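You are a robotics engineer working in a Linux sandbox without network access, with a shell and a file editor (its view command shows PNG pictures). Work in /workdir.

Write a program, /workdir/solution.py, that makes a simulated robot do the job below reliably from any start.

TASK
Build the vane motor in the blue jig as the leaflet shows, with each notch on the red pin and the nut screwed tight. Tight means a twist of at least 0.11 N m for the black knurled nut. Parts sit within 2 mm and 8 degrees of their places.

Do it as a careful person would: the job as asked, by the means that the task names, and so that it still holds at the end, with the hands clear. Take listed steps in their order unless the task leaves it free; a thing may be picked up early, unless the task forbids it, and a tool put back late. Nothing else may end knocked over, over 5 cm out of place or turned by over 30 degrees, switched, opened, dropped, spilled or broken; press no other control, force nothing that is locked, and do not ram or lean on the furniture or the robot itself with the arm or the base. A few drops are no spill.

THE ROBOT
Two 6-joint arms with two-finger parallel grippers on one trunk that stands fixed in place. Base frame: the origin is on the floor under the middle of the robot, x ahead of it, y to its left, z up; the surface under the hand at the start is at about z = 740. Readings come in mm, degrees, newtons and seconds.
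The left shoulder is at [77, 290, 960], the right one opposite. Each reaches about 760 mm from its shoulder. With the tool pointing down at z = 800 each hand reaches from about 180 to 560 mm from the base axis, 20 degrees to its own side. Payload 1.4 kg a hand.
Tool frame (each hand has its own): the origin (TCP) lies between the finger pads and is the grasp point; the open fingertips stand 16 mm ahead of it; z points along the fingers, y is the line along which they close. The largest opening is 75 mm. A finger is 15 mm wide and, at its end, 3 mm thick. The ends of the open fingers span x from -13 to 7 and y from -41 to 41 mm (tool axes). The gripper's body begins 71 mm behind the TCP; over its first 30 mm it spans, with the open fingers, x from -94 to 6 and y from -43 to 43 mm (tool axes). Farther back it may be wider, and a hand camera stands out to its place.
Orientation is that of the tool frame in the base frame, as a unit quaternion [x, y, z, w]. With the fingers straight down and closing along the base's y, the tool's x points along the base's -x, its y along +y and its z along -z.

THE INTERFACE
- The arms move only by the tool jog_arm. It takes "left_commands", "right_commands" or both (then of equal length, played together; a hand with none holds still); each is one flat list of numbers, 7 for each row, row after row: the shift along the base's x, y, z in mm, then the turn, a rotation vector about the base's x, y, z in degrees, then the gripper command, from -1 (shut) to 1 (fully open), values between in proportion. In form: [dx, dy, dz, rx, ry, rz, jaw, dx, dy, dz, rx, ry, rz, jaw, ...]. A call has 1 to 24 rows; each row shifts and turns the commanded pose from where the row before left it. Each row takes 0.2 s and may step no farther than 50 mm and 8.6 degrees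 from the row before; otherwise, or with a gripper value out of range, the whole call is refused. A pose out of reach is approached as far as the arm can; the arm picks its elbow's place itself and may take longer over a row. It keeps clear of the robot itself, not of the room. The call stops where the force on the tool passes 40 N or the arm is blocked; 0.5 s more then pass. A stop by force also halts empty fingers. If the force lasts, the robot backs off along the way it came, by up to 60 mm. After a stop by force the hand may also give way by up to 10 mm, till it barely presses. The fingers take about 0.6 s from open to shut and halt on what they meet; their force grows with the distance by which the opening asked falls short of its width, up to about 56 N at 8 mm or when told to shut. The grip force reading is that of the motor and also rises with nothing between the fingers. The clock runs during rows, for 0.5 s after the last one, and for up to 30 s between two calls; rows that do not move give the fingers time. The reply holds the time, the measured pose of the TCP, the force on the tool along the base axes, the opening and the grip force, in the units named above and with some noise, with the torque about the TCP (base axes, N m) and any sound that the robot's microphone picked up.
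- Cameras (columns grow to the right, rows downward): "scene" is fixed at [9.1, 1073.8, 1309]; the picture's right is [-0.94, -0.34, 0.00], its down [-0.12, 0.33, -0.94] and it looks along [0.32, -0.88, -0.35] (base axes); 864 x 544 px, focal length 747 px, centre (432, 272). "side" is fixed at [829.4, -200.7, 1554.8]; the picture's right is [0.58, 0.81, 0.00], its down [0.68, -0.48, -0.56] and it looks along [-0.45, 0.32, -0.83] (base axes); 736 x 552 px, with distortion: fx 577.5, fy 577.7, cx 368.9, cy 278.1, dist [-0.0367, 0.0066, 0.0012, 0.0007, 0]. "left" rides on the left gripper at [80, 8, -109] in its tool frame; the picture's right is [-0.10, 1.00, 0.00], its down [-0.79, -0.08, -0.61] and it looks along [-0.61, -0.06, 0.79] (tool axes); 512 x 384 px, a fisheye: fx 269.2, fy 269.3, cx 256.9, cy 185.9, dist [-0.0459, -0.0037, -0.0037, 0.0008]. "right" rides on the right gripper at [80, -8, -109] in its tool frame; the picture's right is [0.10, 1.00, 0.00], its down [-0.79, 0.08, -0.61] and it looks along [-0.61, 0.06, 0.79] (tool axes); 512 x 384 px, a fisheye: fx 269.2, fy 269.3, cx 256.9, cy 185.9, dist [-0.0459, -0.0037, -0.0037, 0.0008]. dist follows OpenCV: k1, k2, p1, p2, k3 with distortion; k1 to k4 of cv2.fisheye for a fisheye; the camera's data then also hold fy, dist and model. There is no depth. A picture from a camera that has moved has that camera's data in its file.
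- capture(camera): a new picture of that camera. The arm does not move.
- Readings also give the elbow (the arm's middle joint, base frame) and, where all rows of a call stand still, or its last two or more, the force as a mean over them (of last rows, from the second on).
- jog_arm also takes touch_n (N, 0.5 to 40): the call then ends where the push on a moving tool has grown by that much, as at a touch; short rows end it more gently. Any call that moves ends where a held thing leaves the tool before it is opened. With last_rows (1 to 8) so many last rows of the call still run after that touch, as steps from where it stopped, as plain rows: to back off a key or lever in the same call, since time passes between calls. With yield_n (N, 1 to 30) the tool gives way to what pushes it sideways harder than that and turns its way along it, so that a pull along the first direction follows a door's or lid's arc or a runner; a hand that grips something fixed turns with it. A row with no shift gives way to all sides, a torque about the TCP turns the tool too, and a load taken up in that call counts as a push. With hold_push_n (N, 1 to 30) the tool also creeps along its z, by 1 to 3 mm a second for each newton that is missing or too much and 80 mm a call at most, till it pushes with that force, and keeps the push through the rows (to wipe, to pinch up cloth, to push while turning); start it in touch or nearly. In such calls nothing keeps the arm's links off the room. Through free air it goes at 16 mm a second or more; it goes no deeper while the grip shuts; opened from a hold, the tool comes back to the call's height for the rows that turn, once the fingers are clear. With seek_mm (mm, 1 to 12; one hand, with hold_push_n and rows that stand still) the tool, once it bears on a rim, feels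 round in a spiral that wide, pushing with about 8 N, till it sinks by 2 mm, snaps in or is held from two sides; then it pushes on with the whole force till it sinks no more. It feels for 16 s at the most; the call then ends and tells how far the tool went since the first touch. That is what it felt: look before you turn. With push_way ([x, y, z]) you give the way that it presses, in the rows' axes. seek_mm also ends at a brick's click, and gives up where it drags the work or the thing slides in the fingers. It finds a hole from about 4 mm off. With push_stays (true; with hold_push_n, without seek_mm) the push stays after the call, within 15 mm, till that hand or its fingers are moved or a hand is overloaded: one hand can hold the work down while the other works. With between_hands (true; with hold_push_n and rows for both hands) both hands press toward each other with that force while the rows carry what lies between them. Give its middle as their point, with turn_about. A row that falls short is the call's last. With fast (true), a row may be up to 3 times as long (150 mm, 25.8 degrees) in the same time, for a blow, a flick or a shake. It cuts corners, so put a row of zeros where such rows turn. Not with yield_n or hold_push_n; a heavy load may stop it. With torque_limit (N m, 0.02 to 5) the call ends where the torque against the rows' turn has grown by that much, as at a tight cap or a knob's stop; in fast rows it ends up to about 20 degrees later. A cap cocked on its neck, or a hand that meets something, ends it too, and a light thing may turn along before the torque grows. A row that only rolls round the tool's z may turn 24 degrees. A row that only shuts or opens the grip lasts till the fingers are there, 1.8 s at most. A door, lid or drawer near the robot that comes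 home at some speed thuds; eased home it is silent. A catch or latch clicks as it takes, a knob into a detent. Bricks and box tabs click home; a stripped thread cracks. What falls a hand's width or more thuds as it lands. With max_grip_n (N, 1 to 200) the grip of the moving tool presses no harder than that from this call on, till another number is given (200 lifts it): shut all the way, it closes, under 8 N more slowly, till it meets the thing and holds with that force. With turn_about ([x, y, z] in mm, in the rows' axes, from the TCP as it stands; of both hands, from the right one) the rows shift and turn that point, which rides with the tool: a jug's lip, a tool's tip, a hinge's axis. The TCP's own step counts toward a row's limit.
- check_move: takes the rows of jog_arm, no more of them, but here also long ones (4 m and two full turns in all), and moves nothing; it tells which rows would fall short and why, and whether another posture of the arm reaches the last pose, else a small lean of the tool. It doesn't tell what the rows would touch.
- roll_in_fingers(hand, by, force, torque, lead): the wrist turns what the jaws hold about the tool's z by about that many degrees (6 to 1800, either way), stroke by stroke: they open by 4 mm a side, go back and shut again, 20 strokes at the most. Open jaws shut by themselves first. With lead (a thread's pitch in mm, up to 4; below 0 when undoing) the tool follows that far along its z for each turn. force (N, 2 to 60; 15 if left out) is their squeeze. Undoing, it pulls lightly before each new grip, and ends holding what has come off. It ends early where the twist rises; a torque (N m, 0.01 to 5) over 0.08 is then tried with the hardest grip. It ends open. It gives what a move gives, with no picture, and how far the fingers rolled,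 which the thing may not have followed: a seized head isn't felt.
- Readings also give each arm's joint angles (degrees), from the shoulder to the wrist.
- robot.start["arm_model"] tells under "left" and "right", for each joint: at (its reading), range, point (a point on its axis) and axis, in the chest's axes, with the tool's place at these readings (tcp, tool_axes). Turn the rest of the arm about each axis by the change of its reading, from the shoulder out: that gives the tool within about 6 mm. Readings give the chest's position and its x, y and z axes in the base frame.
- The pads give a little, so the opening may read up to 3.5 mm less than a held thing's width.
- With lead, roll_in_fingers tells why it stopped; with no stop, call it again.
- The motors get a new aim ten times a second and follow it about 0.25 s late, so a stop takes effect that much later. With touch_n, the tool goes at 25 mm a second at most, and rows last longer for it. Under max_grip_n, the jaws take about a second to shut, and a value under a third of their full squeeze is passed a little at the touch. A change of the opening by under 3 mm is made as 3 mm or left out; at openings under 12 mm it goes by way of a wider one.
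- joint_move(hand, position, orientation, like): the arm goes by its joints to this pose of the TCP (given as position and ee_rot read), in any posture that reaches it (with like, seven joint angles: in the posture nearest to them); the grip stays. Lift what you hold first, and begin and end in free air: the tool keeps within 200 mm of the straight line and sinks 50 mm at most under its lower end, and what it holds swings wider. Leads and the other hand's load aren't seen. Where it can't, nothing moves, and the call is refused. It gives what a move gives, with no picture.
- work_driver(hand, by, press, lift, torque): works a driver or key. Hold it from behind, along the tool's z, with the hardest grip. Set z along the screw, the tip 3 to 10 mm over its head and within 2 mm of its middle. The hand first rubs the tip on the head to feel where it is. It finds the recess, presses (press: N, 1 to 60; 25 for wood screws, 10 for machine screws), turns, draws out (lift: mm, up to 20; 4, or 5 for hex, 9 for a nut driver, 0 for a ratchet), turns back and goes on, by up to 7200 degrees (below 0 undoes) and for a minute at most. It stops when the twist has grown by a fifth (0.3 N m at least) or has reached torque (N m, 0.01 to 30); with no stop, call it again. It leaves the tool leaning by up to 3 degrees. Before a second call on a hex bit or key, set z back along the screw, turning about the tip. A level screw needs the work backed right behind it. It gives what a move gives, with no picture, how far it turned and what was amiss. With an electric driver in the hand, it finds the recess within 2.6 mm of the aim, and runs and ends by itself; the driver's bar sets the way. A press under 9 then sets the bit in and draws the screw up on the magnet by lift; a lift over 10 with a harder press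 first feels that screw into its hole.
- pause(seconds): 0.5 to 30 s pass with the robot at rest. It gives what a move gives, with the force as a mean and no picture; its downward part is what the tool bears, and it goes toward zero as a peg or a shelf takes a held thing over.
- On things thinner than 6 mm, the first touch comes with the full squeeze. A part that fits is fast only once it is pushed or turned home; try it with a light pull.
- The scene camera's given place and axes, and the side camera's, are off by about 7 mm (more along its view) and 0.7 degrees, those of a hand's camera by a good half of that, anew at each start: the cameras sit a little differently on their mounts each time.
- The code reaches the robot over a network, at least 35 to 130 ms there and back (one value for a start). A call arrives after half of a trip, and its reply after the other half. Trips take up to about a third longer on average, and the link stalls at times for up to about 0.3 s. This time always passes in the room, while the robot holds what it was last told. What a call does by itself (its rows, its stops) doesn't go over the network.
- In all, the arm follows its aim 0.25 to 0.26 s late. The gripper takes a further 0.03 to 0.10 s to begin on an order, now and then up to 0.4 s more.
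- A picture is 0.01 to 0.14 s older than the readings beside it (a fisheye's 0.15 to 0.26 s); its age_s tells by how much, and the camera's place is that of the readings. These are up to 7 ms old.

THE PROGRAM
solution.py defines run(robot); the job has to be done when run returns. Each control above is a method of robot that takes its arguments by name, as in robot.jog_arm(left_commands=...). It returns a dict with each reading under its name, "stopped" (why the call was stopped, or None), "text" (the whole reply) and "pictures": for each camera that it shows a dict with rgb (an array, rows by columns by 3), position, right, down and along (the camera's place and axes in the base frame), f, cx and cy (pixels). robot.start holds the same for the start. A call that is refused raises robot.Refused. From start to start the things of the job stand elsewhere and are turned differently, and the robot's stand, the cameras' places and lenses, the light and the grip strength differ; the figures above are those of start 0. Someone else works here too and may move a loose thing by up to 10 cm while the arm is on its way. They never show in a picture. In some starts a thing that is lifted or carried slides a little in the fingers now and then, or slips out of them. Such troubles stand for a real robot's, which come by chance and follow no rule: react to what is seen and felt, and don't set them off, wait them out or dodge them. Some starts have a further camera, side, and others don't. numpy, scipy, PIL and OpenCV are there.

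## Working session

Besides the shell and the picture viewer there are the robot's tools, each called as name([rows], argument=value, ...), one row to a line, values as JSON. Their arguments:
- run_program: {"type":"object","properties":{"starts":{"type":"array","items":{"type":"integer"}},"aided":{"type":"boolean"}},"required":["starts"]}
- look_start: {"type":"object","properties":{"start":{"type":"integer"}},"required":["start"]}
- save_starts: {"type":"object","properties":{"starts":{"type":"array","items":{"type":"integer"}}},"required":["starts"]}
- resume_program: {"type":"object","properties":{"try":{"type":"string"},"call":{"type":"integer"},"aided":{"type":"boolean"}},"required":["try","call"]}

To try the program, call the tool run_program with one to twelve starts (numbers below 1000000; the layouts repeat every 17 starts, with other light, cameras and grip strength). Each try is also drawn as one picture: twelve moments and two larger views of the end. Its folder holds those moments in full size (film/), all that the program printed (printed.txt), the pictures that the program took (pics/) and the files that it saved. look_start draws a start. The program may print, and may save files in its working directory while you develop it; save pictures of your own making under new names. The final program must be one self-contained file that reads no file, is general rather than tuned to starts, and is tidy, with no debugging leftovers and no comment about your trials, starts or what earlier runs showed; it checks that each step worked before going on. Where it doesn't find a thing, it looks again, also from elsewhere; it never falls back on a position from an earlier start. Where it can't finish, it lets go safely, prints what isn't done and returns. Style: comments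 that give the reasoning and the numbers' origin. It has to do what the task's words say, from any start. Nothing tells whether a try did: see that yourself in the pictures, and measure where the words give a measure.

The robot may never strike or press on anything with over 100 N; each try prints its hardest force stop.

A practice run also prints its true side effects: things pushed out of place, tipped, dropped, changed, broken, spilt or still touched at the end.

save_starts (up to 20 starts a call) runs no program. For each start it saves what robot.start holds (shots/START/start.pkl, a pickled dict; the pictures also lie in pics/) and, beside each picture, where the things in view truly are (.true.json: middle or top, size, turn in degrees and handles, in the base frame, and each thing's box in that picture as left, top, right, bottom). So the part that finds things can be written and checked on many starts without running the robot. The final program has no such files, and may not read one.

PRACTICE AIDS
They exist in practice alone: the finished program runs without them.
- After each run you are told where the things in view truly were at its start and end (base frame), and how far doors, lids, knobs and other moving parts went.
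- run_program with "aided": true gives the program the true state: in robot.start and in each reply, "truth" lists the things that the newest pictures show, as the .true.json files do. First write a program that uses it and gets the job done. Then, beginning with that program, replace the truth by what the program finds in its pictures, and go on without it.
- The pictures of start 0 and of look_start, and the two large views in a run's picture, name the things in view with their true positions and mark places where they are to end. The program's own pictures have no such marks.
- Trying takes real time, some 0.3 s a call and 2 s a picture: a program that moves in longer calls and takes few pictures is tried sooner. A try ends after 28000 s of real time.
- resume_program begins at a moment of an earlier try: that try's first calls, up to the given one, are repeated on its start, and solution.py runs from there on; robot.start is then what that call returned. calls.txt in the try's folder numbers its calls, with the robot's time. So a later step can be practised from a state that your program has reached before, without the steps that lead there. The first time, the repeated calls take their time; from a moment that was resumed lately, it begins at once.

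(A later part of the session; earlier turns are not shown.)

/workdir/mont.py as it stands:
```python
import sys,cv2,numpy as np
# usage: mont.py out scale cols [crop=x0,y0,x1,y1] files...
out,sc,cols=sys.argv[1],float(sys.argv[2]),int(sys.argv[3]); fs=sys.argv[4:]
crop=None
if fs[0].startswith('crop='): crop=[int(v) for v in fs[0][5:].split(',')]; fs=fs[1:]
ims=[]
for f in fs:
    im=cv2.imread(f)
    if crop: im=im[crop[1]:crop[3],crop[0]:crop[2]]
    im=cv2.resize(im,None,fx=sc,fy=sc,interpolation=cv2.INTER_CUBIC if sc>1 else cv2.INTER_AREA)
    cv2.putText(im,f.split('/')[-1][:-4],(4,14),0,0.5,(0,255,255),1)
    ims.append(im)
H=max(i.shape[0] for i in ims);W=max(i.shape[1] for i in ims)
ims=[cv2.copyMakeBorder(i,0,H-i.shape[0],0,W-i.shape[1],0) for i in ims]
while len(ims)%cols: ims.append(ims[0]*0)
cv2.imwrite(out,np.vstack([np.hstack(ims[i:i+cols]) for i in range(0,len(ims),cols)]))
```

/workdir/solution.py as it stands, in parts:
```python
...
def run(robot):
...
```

run_program(starts=[369,370,371,372,373,374,375,376,377,378,379,380])

```text
start 369: the program ran to its end; ended at 952 s after 508 calls; force stops 0; side effects: none; picture: runs/074_start369/film.png
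truly, at the start (base frame, mm): ball bearing middle [390.0, 91.0, 744.0], turned 92.0 degrees; bronze end plate middle [449.0, 272.0, 745.0], turned -91.0 degrees; ball bearing middle [396.0, -88.0, 744.0], turned -131.0 degrees; bronze end plate middle [444.0, 162.0, 745.0], turned 116.0 degrees; dark motor cylinder middle [628.0, 179.0, 752.0], turned 109.0 degrees; slotted rotor middle [485.0, -170.0, 778.0], turned -29.0 degrees; fibre vane middle [493.0, 14.0, 755.0], turned -85.0 degrees; fibre vane middle [459.0, 11.0, 755.0], turned -85.0 degrees; fibre vane middle [425.0, 8.0, 755.0], turned -85.0 degrees; fibre vane middle [391.0, 5.0, 755.0], turned -85.0 degrees; black knurled nut middle [639.0, 29.0, 748.0], turned 23.0 degrees; yellow-taped bundle middle [235.0, -430.0, 758.0], turned -179.0 degrees; red-taped bundle middle [165.0, -430.0, 758.0], turned -180.0 degrees; blue-taped bundle middle [95.0, -430.0, 758.0], turned 179.0 degrees; nylon parts holder middle [471.0, 12.0, 756.0], turned 95.0 degrees; brown tube carton left top flap middle [-50.0, -447.0, 748.0], turned to 0.0 degrees (shut 90.0, open 0.0)
truly, at the end (base frame, mm): ball bearing middle [550.0, 150.0, 765.0], turned -176.0 degrees; bronze end plate middle [550.0, 149.0, 769.0], turned -89.0 degrees; ball bearing middle [550.0, 150.0, 807.0], turned 127.0 degrees; bronze end plate middle [550.0, 150.0, 803.0], turned -88.0 degrees; dark motor cylinder middle [550.0, 150.0, 786.0], turned -90.0 degrees; slotted rotor middle [550.0, 150.0, 786.0], turned -4.0 degrees; fibre vane middle [565.0, 149.0, 785.0], turned -4.0 degrees; fibre vane middle [549.0, 135.0, 785.0], turned -94.0 degrees; fibre vane middle [535.0, 151.0, 785.0], turned -4.0 degrees; fibre vane middle [551.0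, 164.0, 785.0], turned 86.0 degrees; black knurled nut middle [550.0, 150.0, 819.0], turned -46.0 degrees; yellow-taped bundle middle [235.0, -430.0, 758.0], turned -179.0 degrees; red-taped bundle middle [165.0, -430.0, 758.0], turned -180.0 degrees; blue-taped bundle middle [95.0, -430.0, 758.0], turned 179.0 degrees; brown tube carton left top flap middle [-50.0, -447.0, 748.0], turned to 0.0 degrees (shut 90.0, open 0.0); blue tray middle [470.0, 622.0, 771.0], turned -90.0 degrees
truly, parts that move: brown tube carton left top flap turns from 90 (shut) to 0 (open) degrees: 0 at the start, 0 to 0 on the way, 0 at the end; brown tube carton left wall turns from 90 (shut) to 0 (open) degrees: 2 at the start, 2 to 2 on the way, 2 at the end

start 370: the program ran to its end; ended at 902 s after 452 calls; force stops 0; side effects: none; picture: runs/074_start370/film.png
truly, at the start (base frame, mm): ball bearing middle [284.0, 2.0, 744.0], turned 87.0 degrees; bronze end plate middle [397.0, 245.0, 745.0], turned -79.0 degrees; ball bearing middle [527.0, 96.0, 744.0], turned -107.0 degrees; bronze end plate middle [540.0, 275.0, 745.0], turned -90.0 degrees; dark motor cylinder middle [331.0, 142.0, 752.0], turned 61.0 degrees; slotted rotor middle [501.0, 274.0, 778.0], turned 125.0 degrees; fibre vane middle [456.0, 31.0, 755.0], turned -89.0 degrees; fibre vane middle [422.0, 31.0, 755.0], turned -89.0 degrees; fibre vane middle [388.0, 31.0, 755.0], turned -89.0 degrees; fibre vane middle [354.0, 30.0, 755.0], turned -89.0 degrees; black knurled nut middle [538.0, 151.0, 748.0], turned -71.0 degrees; nylon parts holder middle [434.0, 31.0, 756.0], turned 91.0 degrees; fine P400 sanding disc middle [540.0, 423.0, 761.0], turned 115.0 degrees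; leaflet middle [692.0, 90.0, 873.0], turned -88.0 degrees
truly, at the end (base frame, mm): ball bearing middle [450.0, 150.0, 765.0], turned -180.0 degrees; bronze end plate middle [450.0, 150.0, 769.0], turned -91.0 degrees; ball bearing middle [450.0, 150.0, 807.0], turned -15.0 degrees; bronze end plate middle [450.0, 150.0, 803.0], turned -90.0 degrees; dark motor cylinder middle [450.0, 150.0, 786.0], turned -90.0 degrees; slotted rotor middle [450.0, 150.0, 786.0], turned 176.0 degrees; fibre vane middle [435.0, 151.0, 785.0], turned -4.0 degrees; fibre vane middle [465.0, 149.0, 785.0], turned -3.0 degrees; fibre vane middle [449.0, 135.0, 785.0], turned -94.0 degrees; fibre vane middle [451.0, 165.0, 785.0], turned 86.0 degrees; black knurled nut middle [450.0, 150.0, 819.0], turned 65.0 degrees; yellow-taped bundle middle [135.0, -430.0, 758.0], turned -179.0 degrees; red-taped bundle middle [65.0, -430.0, 758.0], turned -180.0 degrees; fine P400 sanding disc middle [540.0, 423.0, 761.0], turned 115.0 degrees; blue tray middle [370.0, 622.0, 771.0], turned -90.0 degrees; nylon parts holder middle [433.0, 31.0, 756.0], turned 91.0 degrees
truly, parts that move: brown tube carton left wall turns from 90 (shut) to 0 (open) degrees: 2 at the start, 2 to 2 on the way, 2 at the end
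Trying again, because the bearing is not where it was.
Trying again, because the bearing is not where it was.

start 371: the program ran to its end; ended at 1065 s after 531 calls; force stops 0; side effects: none; picture: runs/074_start371/film.png
truly, at the start (base frame, mm): ball bearing middle [597.0, 179.0, 744.0], turned -121.0 degrees; bronze end plate middle [352.0, 271.0, 745.0], turned -86.0 degrees; ball bearing middle [339.0, 17.0, 744.0], turned -105.0 degrees; bronze end plate middle [557.0, 274.0, 745.0], turned -85.0 degrees; dark motor cylinder middle [391.0, 164.0, 752.0], turned -112.0 degrees; slotted rotor middle [525.0, 201.0, 778.0], turned 169.0 degrees; fibre vane middle [525.0, -4.0, 755.0], turned -74.0 degrees; fibre vane middle [492.0, -13.0, 755.0], turned -74.0 degrees; fibre vane middle [459.0, -22.0, 755.0], turned -74.0 degrees; fibre vane middle [427.0, -32.0, 755.0], turned -74.0 degrees; black knurled nut middle [568.0, -126.0, 748.0], turned 11.0 degrees; blue tray middle [420.0, 622.0, 771.0], turned -90.0 degrees; nylon parts holder middle [504.0, -10.0, 756.0], turned 106.0 degrees; yellow-taped bundle middle [185.0, -430.0, 758.0], turned -179.0 degrees; fine P400 sanding disc middle [590.0, 423.0, 761.0], turned 115.0 degrees; red-taped bundle middle [115.0, -430.0, 758.0], turned -180.0 degrees
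truly, at the end (base frame, mm): ball bearing middle [500.0, 150.0, 807.0], turned -35.0 degrees; bronze end plate middle [500.0, 150.0, 769.0], turned -90.0 degrees; ball bearing middle [500.0, 150.0, 765.0], turned -15.0 degrees; bronze end plate middle [500.0, 150.0, 803.0], turned -88.0 degrees; dark motor cylinder middle [501.0, 150.0, 786.0], turned -90.0 degrees; slotted rotor middle [500.0, 150.0, 786.0], turned -4.0 degrees; fibre vane middle [485.0, 151.0, 785.0], turned -4.0 degrees; fibre vane middle [501.0, 164.0, 785.0], turned 86.0 degrees; fibre vane middle [515.0, 149.0, 785.0], turned -4.0 degrees; fibre vane middle [499.0, 135.0, 785.0], turned -94.0 degrees; black knurled nut middle [500.0, 150.0, 819.0], turned -48.0 degrees; yellow-taped bundle middle [185.0, -430.0, 758.0], turned -179.0 degrees; red-taped bundle middle [115.0, -430.0, 758.0], turned -180.0 degrees; blue-taped bundle middle [45.0, -430.0, 758.0], turned 179.0 degrees; blue tray middle [420.0, 622.0, 771.0], turned -90.0 degrees; fine P400 sanding disc middle [590.0, 423.0, 761.0], turned 115.0 degrees
Trying again, because the right arm fell short: stopped in row 8 (right hand): the held thing left the tool; the commanded pose is now the measured one.

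start 372: the program ran to its end; ended at 839 s after 426 calls; force stops 0; side effects: none; picture: runs/074_start372/film.png
truly, at the start (base frame, mm): ball bearing middle [301.0, -20.0, 744.0], turned -74.0 degrees; bronze end plate middle [338.0, 223.0, 745.0], turned -100.0 degrees; ball bearing middle [352.0, -192.0, 744.0], turned -75.0 degrees; bronze end plate middle [512.0, 182.0, 745.0], turned 41.0 degrees; dark motor cylinder middle [325.0, 137.0, 752.0], turned -95.0 degrees; slotted rotor middle [436.0, -112.0, 778.0], turned 30.0 degrees; fibre vane middle [481.0, -21.0, 755.0], turned -78.0 degrees; fibre vane middle [448.0, -28.0, 755.0], turned -78.0 degrees; fibre vane middle [414.0, -35.0, 755.0], turned -78.0 degrees; fibre vane middle [381.0, -42.0, 755.0], turned -78.0 degrees; black knurled nut middle [554.0, -119.0, 748.0], turned -174.0 degrees; nylon parts holder middle [459.0, -25.0, 756.0], turned 102.0 degrees; yellow-taped bundle middle [135.0, -480.0, 758.0], turned -179.0 degrees; fine P400 sanding disc middle [540.0, 373.0, 761.0], turned 115.0 degrees; leaflet middle [701.0, -20.0, 873.0], turned -90.0 degrees; red-taped bundle middle [65.0, -480.0, 758.0], turned -180.0 degrees
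truly, at the end (base frame, mm): ball bearing middle [450.0, 100.0, 765.0], turned 18.0 degrees; bronze end plate middle [450.0, 100.0, 769.0], turned -90.0 degrees; ball bearing middle [450.0, 100.0, 807.0], turned 15.0 degrees; bronze end plate middle [450.0, 100.0, 803.0], turned -90.0 degrees; dark motor cylinder middle [451.0, 100.0, 786.0], turned -90.0 degrees; slotted rotor middle [450.0, 100.0, 786.0], turned -4.0 degrees; fibre vane middle [435.0, 101.0, 785.0], turned 176.0 degrees; fibre vane middle [449.0, 85.0, 785.0], turned -94.0 degrees; fibre vane middle [465.0, 99.0, 785.0], turned -3.0 degrees; fibre vane middle [451.0, 114.0, 785.0], turned 86.0 degrees; black knurled nut middle [450.0, 100.0, 819.0], turned 153.0 degrees; yellow-taped bundle middle [135.0, -480.0, 758.0], turned -179.0 degrees; red-taped bundle middle [65.0, -480.0, 758.0], turned -180.0 degrees; blue tray middle [370.0, 572.0, 771.0], turned -90.0 degrees; fine P400 sanding disc middle [540.0, 373.0, 761.0], turned 115.0 degrees; blue-taped bundle middle [-5.0, -480.0, 758.0], turned 179.0 degrees

start 373: the program ran to its end; ended at 834 s after 418 calls; force stops 0; side effects: none; picture: runs/074_start373/film.png
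truly, at the start (base frame, mm): ball bearing middle [471.0, 80.0, 744.0], turned -60.0 degrees; bronze end plate middle [257.0, 227.0, 745.0], turned -89.0 degrees; ball bearing middle [226.0, 4.0, 744.0], turned -119.0 degrees; bronze end plate middle [341.0, 296.0, 745.0], turned 99.0 degrees; dark motor cylinder middle [476.0, 163.0, 752.0], turned -170.0 degrees; slotted rotor middle [393.0, -98.0, 778.0], turned 179.0 degrees; fibre vane middle [403.0, -14.0, 755.0], turned -81.0 degrees; fibre vane middle [369.0, -19.0, 755.0], turned -81.0 degrees; fibre vane middle [336.0, -24.0, 755.0], turned -81.0 degrees; fibre vane middle [302.0, -29.0, 755.0], turned -81.0 degrees; black knurled nut middle [276.0, 113.0, 748.0], turned 69.0 degrees; nylon parts holder middle [381.0, -18.0, 756.0], turned 99.0 degrees; fine P400 sanding disc middle [490.0, 423.0, 761.0], turned 115.0 degrees; leaflet middle [635.0, 98.0, 873.0], turned -94.0 degrees; medium P240 sanding disc middle [635.0, 419.0, 761.0], turned 95.0 degrees; blue tray middle [320.0, 622.0, 771.0], turned -90.0 degrees
truly, at the end (base frame, mm): ball bearing middle [400.0, 150.0, 765.0], turned 93.0 degrees; bronze end plate middle [400.0, 150.0, 769.0], turned -89.0 degrees; ball bearing middle [400.0, 150.0, 807.0], turned 52.0 degrees; bronze end plate middle [400.0, 150.0, 803.0], turned -89.0 degrees; dark motor cylinder middle [399.0, 150.0, 786.0], turned -91.0 degrees; slotted rotor middle [400.0, 150.0, 786.0], turned -4.0 degrees; fibre vane middle [401.0, 164.0, 785.0], turned 86.0 degrees; fibre vane middle [414.0, 149.0, 785.0], turned -4.0 degrees; fibre vane middle [399.0, 135.0, 785.0], turned -94.0 degrees; fibre vane middle [385.0, 151.0, 785.0], turned -4.0 degrees; black knurled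 nut middle [400.0, 150.0, 819.0], turned 157.0 degrees; yellow-taped bundle middle [85.0, -430.0, 758.0], turned -179.0 degrees; fine P400 sanding disc middle [490.0, 423.0, 761.0], turned 115.0 degrees; red-taped bundle middle [15.0, -430.0, 758.0], turned -180.0 degrees; blue tray middle [320.0, 622.0, 771.0], turned -90.0 degrees; blue-taped bundle middle [-55.0, -430.0, 758.0], turned 179.0 degrees

start 374: the program ran to its end; ended at 679 s after 367 calls; force stops 0; side effects: none; picture: runs/074_start374/film.png
truly, at the start (base frame, mm): ball bearing middle [503.0, -141.0, 744.0], turned -51.0 degrees; bronze end plate middle [451.0, 224.0, 745.0], turned -91.0 degrees; ball bearing middle [331.0, -7.0, 744.0], turned 112.0 degrees; bronze end plate middle [552.0, 177.0, 745.0], turned -141.0 degrees; dark motor cylinder middle [399.0, 75.0, 752.0], turned 69.0 degrees; slotted rotor middle [322.0, 137.0, 778.0], turned -178.0 degrees; fibre vane middle [543.0, -56.0, 755.0], turned -102.0 degrees; fibre vane middle [510.0, -49.0, 755.0], turned -102.0 degrees; fibre vane middle [477.0, -42.0, 755.0], turned -102.0 degrees; fibre vane middle [443.0, -35.0, 755.0], turned -102.0 degrees; black knurled nut middle [581.0, -177.0, 748.0], turned 7.0 degrees; blue tray middle [420.0, 572.0, 771.0], turned -90.0 degrees; nylon parts holder middle [522.0, -52.0, 756.0], turned 78.0 degrees; fine P400 sanding disc middle [590.0, 373.0, 761.0], turned 115.0 degrees; yellow-taped bundle middle [185.0, -480.0, 758.0], turned -179.0 degrees; wooden bar holder middle [603.0, 572.0, 768.0], turned -90.0 degrees
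truly, at the end (base frame, mm): ball bearing middle [500.0, 100.0, 807.0], turned 40.0 degrees; bronze end plate middle [500.0, 100.0, 769.0], turned -91.0 degrees; ball bearing middle [500.0, 100.0, 765.0], turned -159.0 degrees; bronze end plate middle [500.0, 100.0, 803.0], turned -90.0 degrees; dark motor cylinder middle [500.0, 100.0, 786.0], turned -90.0 degrees; slotted rotor middle [500.0, 100.0, 786.0], turned -178.0 degrees; fibre vane middle [500.0, 86.0, 785.0], turned -88.0 degrees; fibre vane middle [485.0, 100.0, 785.0], turned -179.0 degrees; fibre vane middle [500.0, 115.0, 785.0], turned -88.0 degrees; fibre vane middle [514.0, 101.0, 785.0], turned 1.0 degrees; black knurled nut middle [635.0, -122.0, 753.0], turned 80.0 degrees; yellow-taped bundle middle [185.0, -480.0, 758.0], turned -179.0 degrees; red-taped bundle middle [115.0, -480.0, 758.0], turned -180.0 degrees; blue-taped bundle middle [45.0, -480.0, 758.0], turned 179.0 degrees; blue tray middle [420.0, 572.0, 771.0], turned -90.0 degrees; fine P400 sanding disc middle [590.0, 373.0, 761.0], turned 115.0 degrees
Trying again, because the right arm fell short: stopped in row 7 (right hand): the held thing left the tool; the commanded pose is now the measured one.
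Trying again, because no arm can bring the nut to the jig.
Not done: fit the nut, tighten the nut. Stopped because no arm can bring the nut to the jig.

start 375: the program ran to its end; ended at 1010 s after 483 calls; force stops 0; side effects: none; picture: runs/074_start375/film.png
truly, at the start (base frame, mm): ball bearing middle [321.0, -99.0, 744.0], turned -117.0 degrees; bronze end plate middle [358.0, 225.0, 745.0], turned -86.0 degrees; ball bearing middle [454.0, -171.0, 744.0], turned 55.0 degrees; bronze end plate middle [586.0, 158.0, 745.0], turned -17.0 degrees; dark motor cylinder middle [395.0, 93.0, 752.0], turned -53.0 degrees; slotted rotor middle [578.0, -128.0, 778.0], turned 1.0 degrees; fibre vane middle [525.0, -30.0, 755.0], turned -91.0 degrees; fibre vane middle [491.0, -29.0, 755.0], turned -91.0 degrees; fibre vane middle [457.0, -28.0, 755.0], turned -91.0 degrees; fibre vane middle [423.0, -27.0, 755.0], turned -91.0 degrees; black knurled nut middle [495.0, 192.0, 748.0], turned 79.0 degrees; nylon parts holder middle [503.0, -29.0, 756.0], turned 89.0 degrees; fine P400 sanding disc middle [590.0, 373.0, 761.0], turned 115.0 degrees
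truly, at the end (base frame, mm): ball bearing middle [500.0, 100.0, 765.0], turned 88.0 degrees; bronze end plate middle [500.0, 100.0, 769.0], turned -90.0 degrees; ball bearing middle [500.0, 100.0, 807.0], turned 146.0 degrees; bronze end plate middle [500.0, 100.0, 803.0], turned -88.0 degrees; dark motor cylinder middle [500.0, 100.0, 786.0], turned -90.0 degrees; slotted rotor middle [500.0, 100.0, 786.0], turned -4.0 degrees; fibre vane middle [499.0, 85.0, 785.0], turned -94.0 degrees; fibre vane middle [485.0, 101.0, 785.0], turned 176.0 degrees; fibre vane middle [516.0, 99.0, 785.0], turned -3.0 degrees; fibre vane middle [501.0, 115.0, 785.0], turned 86.0 degrees; black knurled nut middle [500.0, 100.0, 819.0], turned -152.0 degrees; yellow-taped bundle middle [185.0, -480.0, 758.0], turned -179.0 degrees; red-taped bundle middle [115.0, -480.0, 758.0], turned -180.0 degrees; blue-taped bundle middle [45.0, -480.0, 758.0], turned 179.0 degrees; blue tray middle [420.0, 572.0, 771.0], turned -90.0 degrees; fine P400 sanding disc middle [590.0, 373.0, 761.0], turned 115.0 degrees
truly, parts that move: brown tube carton left bottom flap turns from 90 (shut) to 0 (open) degrees: 0 at the start, 0 to 0 on the way, 0 at the end; brown tube carton left wall turns from 90 (shut) to 0 (open) degrees: 2 at the start, 2 to 2 on the way, 2 at the end; brown tube carton left top flap turns from 90 (shut) to 0 (open) degrees: 0 at the start, 0 to 0 on the way, 0 at the end; brown tube carton front bottom flap turns from 90 (shut) to 0 (open) degrees: 0 at the start, 0 to 0 on the way, 0 at the end
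Trying again, because the cylinder is not where it was.

start 376: the program ran to its end; ended at 986 s after 559 calls; force stops 0; side effects: none; picture: runs/074_start376/film.png
truly, at the start (base frame, mm): ball bearing middle [606.0, -93.0, 744.0], turned 19.0 degrees; bronze end plate middle [458.0, 66.0, 745.0], turned -85.0 degrees; ball bearing middle [370.0, -82.0, 744.0], turned -81.0 degrees; bronze end plate middle [595.0, 93.0, 745.0], turned -5.0 degrees; dark motor cylinder middle [571.0, 9.0, 752.0], turned 49.0 degrees; slotted rotor middle [380.0, 1.0, 778.0], turned 178.0 degrees; fibre vane middle [495.0, -202.0, 755.0], turned -109.0 degrees; fibre vane middle [463.0, -190.0, 755.0], turned -109.0 degrees; fibre vane middle [431.0, -179.0, 755.0], turned -109.0 degrees; fibre vane middle [399.0, -168.0, 755.0], turned -109.0 degrees; black knurled nut middle [487.0, -297.0, 748.0], turned 28.0 degrees; blue tray middle [420.0, 422.0, 771.0], turned -90.0 degrees; nylon parts holder middle [475.0, -194.0, 756.0], turned 71.0 degrees; wooden bar holder middle [603.0, 422.0, 768.0], turned -90.0 degrees; fine P400 sanding disc middle [590.0, 223.0, 761.0], turned 115.0 degrees
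truly, at the end (base frame, mm): ball bearing middle [500.0, -50.0, 807.0], turned 118.0 degrees; bronze end plate middle [500.0, -50.0, 769.0], turned -88.0 degrees; ball bearing middle [500.0, -50.0, 765.0], turned 9.0 degrees; bronze end plate middle [500.0, -50.0, 803.0], turned -89.0 degrees; dark motor cylinder middle [501.0, -50.0, 786.0], turned -90.0 degrees; slotted rotor middle [500.0, -50.0, 786.0], turned -94.0 degrees; fibre vane middle [515.0, -51.0, 785.0], turned 176.0 degrees; fibre vane middle [499.0, -65.0, 785.0], turned 86.0 degrees; fibre vane middle [485.0, -49.0, 785.0], turned 176.0 degrees; fibre vane middle [501.0, -35.0, 785.0], turned -94.0 degrees; black knurled nut middle [500.0, -50.0, 819.0], turned -167.0 degrees; blue tray middle [420.0, 422.0, 771.0], turned -90.0 degrees; nylon parts holder middle [473.0, -194.0, 756.0], turned 71.0 degrees; yellow-taped bundle middle [185.0, -630.0, 758.0], turned -179.0 degrees; red-taped bundle middle [115.0, -630.0, 758.0], turned -180.0 degrees; fine P400 sanding disc middle [590.0, 223.0, 761.0], turned 115.0 degrees

start 377: the program ran to its end; ended at 1351 s after 723 calls; force stops 0; side effects: vm nut is still touched; picture: runs/074_start377/film.png
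truly, at the start (base frame, mm): ball bearing middle [430.0, -280.0, 744.0], turned 125.0 degrees; bronze end plate middle [443.0, 110.0, 745.0], turned -68.0 degrees; ball bearing middle [545.0, 40.0, 744.0], turned -153.0 degrees; bronze end plate middle [527.0, 127.0, 745.0], turned -89.0 degrees; dark motor cylinder middle [376.0, -5.0, 752.0], turned -25.0 degrees; slotted rotor middle [296.0, -176.0, 778.0], turned -91.0 degrees; fibre vane middle [454.0, -170.0, 755.0], turned -88.0 degrees; fibre vane middle [420.0, -172.0, 755.0], turned -88.0 degrees; fibre vane middle [386.0, -173.0, 755.0], turned -88.0 degrees; fibre vane middle [352.0, -174.0, 755.0], turned -88.0 degrees; black knurled nut middle [272.0, -35.0, 748.0], turned 94.0 degrees; nylon parts holder middle [432.0, -171.0, 756.0], turned 92.0 degrees; fine P400 sanding disc middle [540.0, 273.0, 761.0], turned 115.0 degrees; leaflet middle [693.0, -49.0, 873.0], turned -91.0 degrees
truly, at the end (base frame, mm): ball bearing middle [450.0, 0.0, 765.0], turned -146.0 degrees; bronze end plate middle [450.0, 0.0, 769.0], turned -90.0 degrees; ball bearing middle [451.0, 0.0, 807.0], turned -63.0 degrees; bronze end plate middle [451.0, 0.0, 803.0], turned -90.0 degrees; dark motor cylinder middle [451.0, 0.0, 786.0], turned -90.0 degrees; slotted rotor middle [450.0, 0.0, 786.0], turned -90.0 degrees; fibre vane middle [465.0, 0.0, 785.0], turned 179.0 degrees; fibre vane middle [451.0, -15.0, 785.0], turned -90.0 degrees; fibre vane middle [436.0, 0.0, 785.0], turned 180.0 degrees; fibre vane middle [450.0, 15.0, 785.0], turned -89.0 degrees; black knurled nut middle [107.0, -2.0, 153.0], turned 12.0 degrees; blue tray middle [370.0, 472.0, 771.0], turned -90.0 degrees; nylon parts holder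 middle [432.0, -171.0, 756.0], turned 92.0 degrees; yellow-taped bundle middle [135.0, -580.0, 758.0], turned -179.0 degrees; fine P400 sanding disc middle [540.0, 273.0, 761.0], turned 115.0 degrees; red-taped bundle middle [65.0, -580.0, 758.0], turned -180.0 degrees
Trying again, because the bearing sits askew in the fingers.
Trying again, because the bearing does not go in.
Trying again, because the nut does not go in.
Trying again, because the nut does not lie home.
Trying again, because the fingers shut without the nut.
Trying again, because the fingers shut without the nut.
Trying again, because the nut is not where it was.
Trying again, because the nut is not where it was.
Not done: fit the nut, tighten the nut. Stopped because no arm can bring the nut to the jig.

start 378: the program ran to its end; ended at 882 s after 419 calls; force stops 0; side effects: none; picture: runs/074_start378/film.png
truly, at the start (base frame, mm): ball bearing middle [433.0, 141.0, 744.0], turned -159.0 degrees; bronze end plate middle [339.0, 217.0, 745.0], turned -75.0 degrees; ball bearing middle [319.0, -101.0, 744.0], turned 79.0 degrees; bronze end plate middle [438.0, 221.0, 745.0], turned -95.0 degrees; dark motor cylinder middle [193.0, 15.0, 752.0], turned -112.0 degrees; slotted rotor middle [246.0, 108.0, 778.0], turned -23.0 degrees; fibre vane middle [369.0, -33.0, 755.0], turned -97.0 degrees; fibre vane middle [335.0, -29.0, 755.0], turned -97.0 degrees; fibre vane middle [301.0, -24.0, 755.0], turned -97.0 degrees; fibre vane middle [267.0, -20.0, 755.0], turned -97.0 degrees; black knurled nut middle [256.0, -117.0, 748.0], turned -57.0 degrees; nylon parts holder middle [347.0, -30.0, 756.0], turned 83.0 degrees; leaflet middle [597.0, 3.0, 873.0],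 turned -91.0 degrees; fine P400 sanding disc middle [440.0, 373.0, 761.0], turned 115.0 degrees
truly, at the end (base frame, mm): ball bearing middle [350.0, 100.0, 765.0], turned -18.0 degrees; bronze end plate middle [350.0, 100.0, 769.0], turned -90.0 degrees; ball bearing middle [350.0, 100.0, 807.0], turned 172.0 degrees; bronze end plate middle [350.0, 100.0, 803.0], turned -90.0 degrees; dark motor cylinder middle [351.0, 100.0, 786.0], turned -90.0 degrees; slotted rotor middle [350.0, 100.0, 786.0], turned -4.0 degrees; fibre vane middle [335.0, 101.0, 785.0], turned -3.0 degrees; fibre vane middle [349.0, 85.0, 785.0], turned -93.0 degrees; fibre vane middle [365.0, 99.0, 785.0], turned -4.0 degrees; fibre vane middle [351.0, 115.0, 785.0], turned -93.0 degrees; black knurled nut middle [350.0, 100.0, 819.0], turned 32.0 degrees; fine P400 sanding disc middle [440.0, 373.0, 761.0], turned 115.0 degrees; blue tray middle [270.0, 572.0, 771.0], turned -90.0 degrees; yellow-taped bundle middle [35.0, -480.0, 758.0], turned -179.0 degrees; wooden bar holder middle [453.0, 572.0, 768.0], turned -90.0 degrees; medium P240 sanding disc middle [585.0, 369.0, 761.0], turned 95.0 degrees
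Trying again, because the left arm fell short: stopped in row 11 (left hand): the held thing left the tool; the commanded pose is now the measured one.

start 379: the program ran to its end; ended at 909 s after 451 calls; force stops 0; side effects: none; picture: runs/074_start379/film.png
truly, at the start (base frame, mm): ball bearing middle [287.0, -116.0, 744.0], turned -13.0 degrees; bronze end plate middle [238.0, 113.0, 745.0], turned -105.0 degrees; ball bearing middle [279.0, -53.0, 744.0], turned 36.0 degrees; bronze end plate middle [324.0, 98.0, 745.0], turned 91.0 degrees; dark motor cylinder middle [466.0, 198.0, 752.0], turned 36.0 degrees; slotted rotor middle [460.0, -118.0, 778.0], turned -125.0 degrees; fibre vane middle [454.0, -11.0, 755.0], turned -76.0 degrees; fibre vane middle [421.0, -20.0, 755.0], turned -76.0 degrees; fibre vane middle [389.0, -28.0, 755.0], turned -76.0 degrees; fibre vane middle [356.0, -36.0, 755.0], turned -76.0 degrees; black knurled nut middle [421.0, -213.0, 748.0], turned -34.0 degrees; nylon parts holder middle [433.0, -17.0, 756.0], turned 104.0 degrees; fine P400 sanding disc middle [490.0, 373.0, 761.0], turned 115.0 degrees; leaflet middle [651.0, -18.0, 873.0], turned -89.0 degrees
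truly, at the end (base frame, mm): ball bearing middle [400.0, 100.0, 807.0], turned 79.0 degrees; bronze end plate middle [400.0, 100.0, 769.0], turned -90.0 degrees; ball bearing middle [400.0, 100.0, 765.0], turned 129.0 degrees; bronze end plate middle [400.0, 100.0, 803.0], turned -89.0 degrees; dark motor cylinder middle [400.0, 101.0, 786.0], turned -91.0 degrees; slotted rotor middle [400.0, 100.0, 786.0], turned -94.0 degrees; fibre vane middle [385.0, 101.0, 785.0], turned -4.0 degrees; fibre vane middle [415.0, 99.0, 785.0], turned -4.0 degrees; fibre vane middle [399.0, 85.0, 785.0], turned -94.0 degrees; fibre vane middle [401.0, 115.0, 785.0], turned 86.0 degrees; black knurled nut middle [400.0, 100.0, 819.0], turned 53.0 degrees; yellow-taped bundle middle [85.0, -480.0, 758.0], turned -179.0 degrees; fine P400 sanding disc middle [490.0, 373.0, 761.0], turned 115.0 degrees; blue tray middle [320.0, 572.0, 771.0], turned -90.0 degrees; red-taped bundle middle [15.0, -480.0, 758.0], turned -180.0 degrees; wooden bar holder middle [503.0, 572.0, 768.0], turned -90.0 degrees
Trying again, because the left arm fell short: stopped in row 6 (left hand): the held thing left the tool; the commanded pose is now the measured one.

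start 380: the program ran to its end; ended at 2410 s after 1138 calls; force stops 0; side effects: none; picture: runs/074_start380/film.png
truly, at the start (base frame, mm): ball bearing middle [396.0, -180.0, 744.0], turned -59.0 degrees; bronze end plate middle [478.0, 164.0, 745.0], turned -105.0 degrees; ball bearing middle [591.0, 12.0, 744.0], turned -156.0 degrees; bronze end plate middle [591.0, 98.0, 745.0], turned 57.0 degrees; dark motor cylinder middle [308.0, 115.0, 752.0], turned 87.0 degrees; slotted rotor middle [486.0, -214.0, 778.0], turned -144.0 degrees; fibre vane middle [458.0, -73.0, 755.0], turned -96.0 degrees; fibre vane middle [424.0, -69.0, 755.0], turned -96.0 degrees; fibre vane middle [390.0, -65.0, 755.0], turned -96.0 degrees; fibre vane middle [357.0, -61.0, 755.0], turned -96.0 degrees; black knurled nut middle [421.0, 96.0, 748.0], turned 16.0 degrees; nylon parts holder middle [436.0, -70.0, 756.0], turned 84.0 degrees; fine P400 sanding disc middle [590.0, 323.0, 761.0], turned 115.0 degrees
truly, at the end (base frame, mm): ball bearing middle [500.0, 50.0, 765.0], turned -145.0 degrees; bronze end plate middle [500.0, 50.0, 769.0], turned -90.0 degrees; ball bearing middle [500.0, 50.0, 807.0], turned -62.0 degrees; bronze end plate middle [500.0, 50.0, 803.0], turned -89.0 degrees; dark motor cylinder middle [501.0, 50.0, 786.0], turned -90.0 degrees; slotted rotor middle [500.0, 50.0, 786.0], turned 176.0 degrees; fibre vane middle [485.0, 51.0, 785.0], turned 177.0 degrees; fibre vane middle [518.0, 49.0, 785.0], turned -4.0 degrees; fibre vane middle [499.0, 34.0, 785.0], turned -94.0 degrees; fibre vane middle [501.0, 67.0, 785.0], turned 87.0 degrees; black knurled nut middle [500.0, 50.0, 819.0], turned 152.0 degrees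; yellow-taped bundle middle [185.0, -530.0, 758.0], turned -179.0 degrees; red-taped bundle middle [115.0, -530.0, 758.0], turned -180.0 degrees; blue tray middle [420.0, 522.0, 771.0], turned -90.0 degrees; blue-taped bundle middle [45.0, -530.0, 758.0], turned 179.0 degrees; fine P400 sanding disc middle [590.0, 323.0, 761.0], turned 115.0 degrees
Trying again, because the bearing does not lie home.
Trying again, because the rotor is not where it was.
Trying again, because the fingers shut without the vane.
Trying again, because the fingers do not get round the bearing.
Trying again, because the fingers do not get round the bearing.
Trying again, because the nut does not get tight.
Trying again, because the fingers shut without the nut.
```

```bash
cd /workdir; for s in 374 377 380; do ls runs/074_start$s/pics | wc -l; done; awk '{printf "%s:%d%s ", $1,$2,substr($4,1,1)} END {print ""}' runs/074_start380/calls.txt | cut -c4500-
```

```text
296
566
578
j 518:941c 519:944j 520:944c 521:947j 522:947c 523:948j 524:950j 525:951j 526:951c 527:957j 528:960j 529:960c 530:963j 531:963c 532:965j 533:965c 534:967j 535:969j 536:970j 537:970c 538:977j 539:980j 540:980c 541:982j 542:982c 543:984j 544:985j 545:987j 546:989j 547:990j 548:992j 549:994j 550:1001j 551:1003j 552:1004j 553:1010j 554:1012j 555:1012c 556:1015j 557:1022j 558:1024j 559:1025j 560:1031j 561:1033j 562:1033c 563:1035j 564:1041j 565:1043j 566:1045j 567:1050j 568:1052j 569:1052c 570:1055j 571:1056j 572:1058j 573:1065j 574:1067j 575:1068j 576:1074j 577:1075j 578:1076c 579:1078j 580:1085j 581:1087j 582:1089j 583:1094j 584:1096j 585:1096c 586:1098j 587:1100j 588:1102j 589:1108j 590:1110j 591:1111j 592:1117j 593:1119j 594:1119c 595:1121j 596:1123j 597:1125j 598:1130j 599:1132j 600:1134j 601:1139j 602:1141j 603:1141c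 604:1144j 605:1149j 606:1151j 607:1153j 608:1158j 609:1160j 610:1160c 611:1162j 612:1164j 613:1166j 614:1172j 615:1174j 616:1175j 617:1181j 618:1182j 619:1183c 620:1185j 621:1186j 622:1189j 623:1195j 624:1197j 625:1198j 626:1204j 627:1205j 628:1206c 629:1208j 630:1209j 631:1211j 632:1217j 633:1219j 634:1221j 635:1223j 636:1223c 637:1225j 638:1227j 639:1229j 640:1235j 641:1238j 642:1239j 643:1245j 644:1247j 645:1247c 646:1249j 647:1250j 648:1253j 649:1258j 650:1260j 651:1262j 652:1265j 653:1265c 654:1267j 655:1268j 656:1271j 657:1276j 658:1279j 659:1280j 660:1286j 661:1288j 662:1288c 663:1290j 664:1292j 665:1294j 666:1299j 667:1302j 668:1304j 669:1306j 670:1306c 671:1309j 672:1314j 673:1317j 674:1318j 675:1324j 676:1326j 677:1326c 678:1328j 679:1329j 680:1331j 681:1333j 682:1334j 683:1336j 684:1338j 685:1343j 686:1346j 687:1347j 688:1350j 689:1350c 690:1352j 691:1354j 692:1355j 693:1357j 694:1359j 695:1365j 696:1368j 697:1369j 698:1375j 699:1377j 700:1377c 701:1379j 702:1380j 703:1382j 704:1384j 705:1385j 706:1386j 707:1389j 708:1394j 709:1397j 710:1398j 711:1401j 712:1401c 713:1403j 714:1405j 715:1407j 716:1415j 717:1417j 718:1419j 719:1424j 720:1426j 721:1426c 722:1428j 723:1430j 724:1432j 725:1439j 726:1441j 727:1443j 728:1445j 729:1445c 730:1448j 731:1449j 732:1451j 733:1452j 734:1454j 735:1460j 736:1463j 737:1464j 738:1470j 739:1472j 740:1472c 741:1474j 742:1475j 743:1477j 744:1483j 745:1485j 746:1487j 747:1490j 748:1490c 749:1492j 750:1496j 751:1497j 752:1498j 753:1501j 754:1501c 755:1503j 756:1505j 757:1506j 758:1508j 759:1510j 760:1516j 761:1519j 762:1520j 763:1523j 764:1523c 765:1525j 766:1527j 767:1529j 768:1532j 769:1534j 770:1534j 771:1538j 772:1538c 773:1540j 774:1542j 775:1543j 776:1545j 777:1547j 778:1551j 779:1553j 780:1554j 781:1556j 782:1556c 783:1559j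 784:1564j 785:1567j 786:1569j 787:1574j 788:1576j 789:1576c 790:1579j 791:1584j 792:1587j 793:1588j 794:1591j 795:1591c 796:1593j 797:1595j 798:1597j 799:1598j 800:1600j 801:1600c 802:1602j 803:1603j 804:1606j 805:1611j 806:1614j 807:1615j 808:1618j 809:1618c 810:1620j 811:1626j 812:1629j 813:1630j 814:1636j 815:1638j 816:1638c 817:1640j 818:1650j 819:1652j 820:1654j 821:1657j 822:1657c 823:1660j 824:1662j 825:1663j 826:1664j 827:1666j 828:1666c 829:1669j 830:1674j 831:1677j 832:1679j 833:1681j 834:1683j 835:1685j 836:1685c 837:1687j 838:1687c 839:1689j 840:1691j 841:1692j 842:1694j 843:1696j 844:1701j 845:1704j 846:1706j 847:1708j 848:1708c 849:1710j 850:1712j 851:1714j 852:1716j 853:1718j 854:1719j 855:1721j 856:1721c 857:1724j 858:1729j 859:1731j 860:1733j 861:1736j 862:1736c 863:1738j 864:1739j 865:1741j 866:1743j 867:1745j 868:1746j 869:1748j 870:1748c 871:1750j 872:1757j 873:1759j 874:1761j 875:1763j 876:1763c 877:1766j 878:1769j 879:1771j 880:1771j 881:1774j 882:1774c 883:1777j 884:1783j 885:1785j 886:1787j 887:1789j 888:1789c 889:1792j 890:1801j 891:1804j 892:1806j 893:1811j 894:1813j 895:1813c 896:1816j 897:1819j 898:1821j 899:1821c 900:1823j 901:1823c 902:1826j 903:1833j 904:1835j 905:1837j 906:1839j 907:1839c 908:1842j 909:1843j 910:1845j 911:1847j 912:1849j 913:1850j 914:1852j 915:1852c 916:1854j 917:1860j 918:1863j 919:1864j 920:1867j 921:1867c 922:1869j 923:1871j 924:1873j 925:1881j 926:1883j 927:1885j 928:1890j 929:1892j 930:1892c 931:1894j 932:1896j 933:1898j 934:1899j 935:1901j 936:1907j 937:1909j 938:1911j 939:1914j 940:1914c 941:1916j 942:1921j 943:1923j 944:1924j 945:1928j 946:1928c 947:1930j 948:1931j 949:1934j 950:1941j 951:1944j 952:1946j 953:1948j 954:1948c 955:1951j 956:1953j 957:1954j 958:1955j 959:1957j 960:1957c 961:1960j 962:1966j 963:1968j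 964:1970j 965:1972j 966:1972c 967:1975j 968:1981j 969:1983j 970:1985j 971:1990j 972:1992j 973:1992c 974:1995j 975:2001j 976:2003j 977:2005j 978:2008j 979:2008c 980:2010j 981:2016j 982:2019j 983:2020j 984:2026j 985:2028j 986:2028c 987:2030j 988:2038j 989:2041j 990:2042j 991:2045j 992:2045c 993:2048j 994:2053j 995:2056j 996:2058j 997:2063j 998:2065j 999:2065c 1000:2067j 1001:2074j 1002:2077j 1003:2078j 1004:2081j 1005:2081c 1006:2083j 1007:2089j 1008:2092j 1009:2093j 1010:2099j 1011:2101j 1012:2101c 1013:2104j 1014:2109j 1015:2112j 1016:2113j 1017:2116j 1018:2116c 1019:2119j 1020:2124j 1021:2127j 1022:2128j 1023:2134j 1024:2136j 1025:2136c 1026:2138j 1027:2139j 1028:2141j 1029:2143j 1030:2145j 1031:2150j 1032:2153j 1033:2154j 1034:2157j 1035:2157c 1036:2159j 1037:2161j 1038:2162j 1039:2164j 1040:2166j 1041:2170j 1042:2171j 1043:2172j 1044:2176j 1045:2177c 1046:2179j 1047:2180j 1048:2183j 1049:2188j 1050:2191j 1051:2193j 1052:2195j 1053:2195c 1054:2197j 1055:2199j 1056:2201j 1057:2207j 1058:2210j 1059:2212j 1060:2217j 1061:2219j 1062:2219c 1063:2222j 1064:2227j 1065:2230j 1066:2231j 1067:2234j 1068:2234c 1069:2237j 1070:2246j 1071:2249j 1072:2250j 1073:2256j 1074:2257j 1075:2258c 1076:2261j 1077:2266j 1078:2268j 1079:2270j 1080:2273j 1081:2273c 1082:2275j 1083:2277j 1084:2279j 1085:2279j 1086:2281j 1087:2281c 1088:2283j 1089:2285j 1090:2287j 1091:2293j 1092:2295j 1093:2297j 1094:2299j 1095:2299c 1096:2302j 1097:2303j 1098:2305j 1099:2314j 1100:2316j 1101:2318j 1102:2323j 1103:2325j 1104:2325c 1105:2328j 1106:2336j 1107:2338j 1108:2340j 1109:2343j 1110:2343c 1111:2345j 1112:2353j 1113:2356j 1114:2357j 1115:2362j 1116:2364j 1117:2365c 1118:2367j 1119:2368j 1120:2370j 1121:2377j 1122:2380j 1123:2381j 1124:2384j 1125:2384c 1126:2386j 1127:2388j 1128:2390j 1129:2391j 1130:2393j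 1131:2393c 1132:2395j 1133:2401j 1134:2402j 1135:2403j 1136:2405j 1137:2405c 1138:2410j 
```

View /workdir/runs/074_start377/film.png

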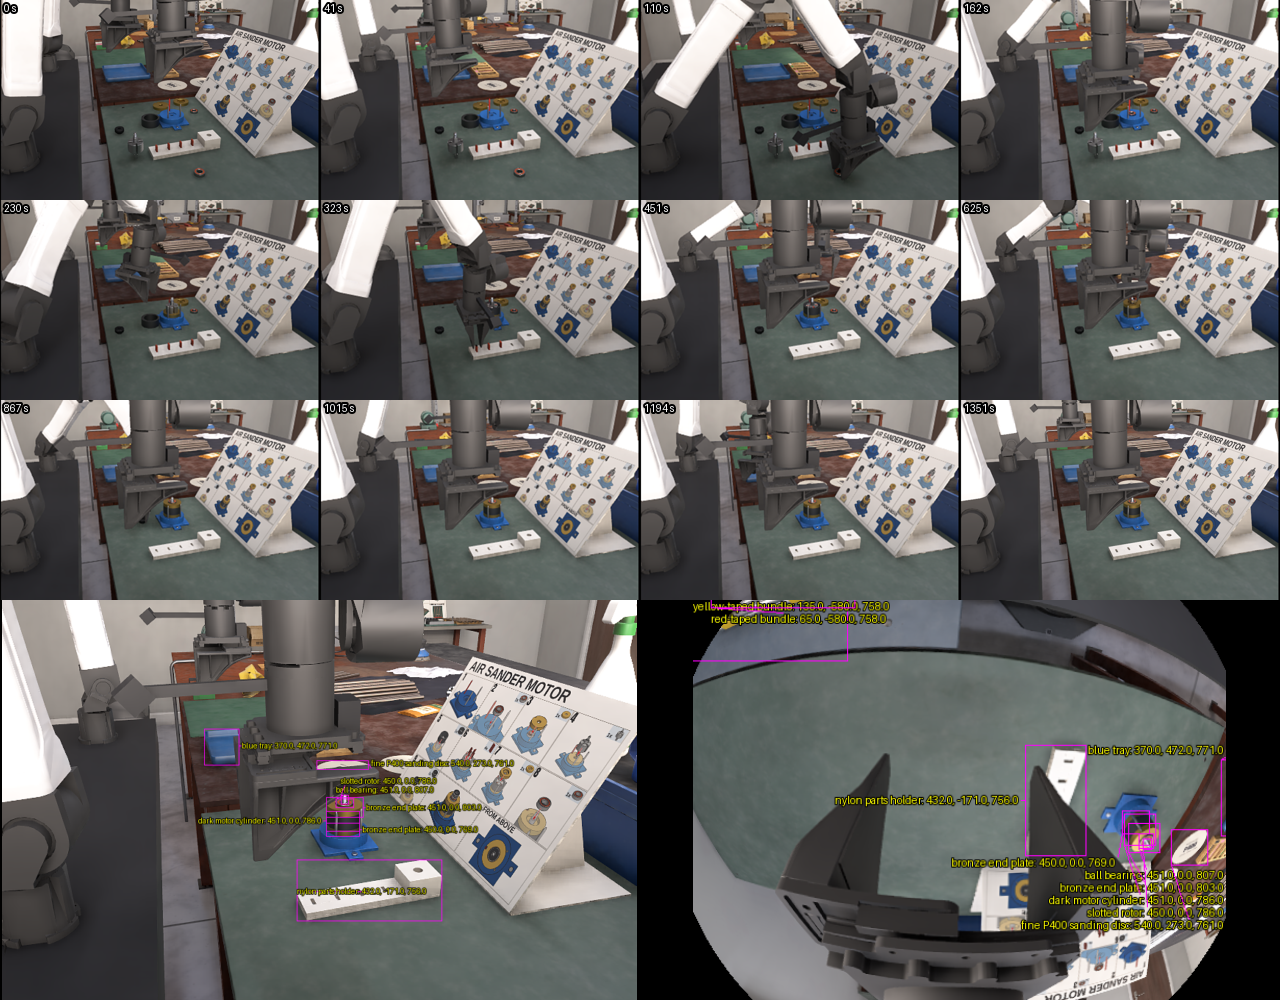

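```bash
cd /workdir && python3 - <<'E'
import glob,json,subprocess,numpy as np
for s,lo,n in ((380,0.62,12),(377,0.42,12)):
    P=sorted(glob.glob(f'runs/074_start{s}/pics/*.png'),key=lambda p:int(p.split('/')[-1].split('_')[0]))
    P=P[int(len(P)*lo):]; P=[P[int(i)] for i in np.linspace(0,len(P)-(1 if s==380 else 45),n)]
    subprocess.run(['python3','mont.py',f'/tmp/m{s}.png','0.62','4',*P])
E
```

```text
(no output)
```

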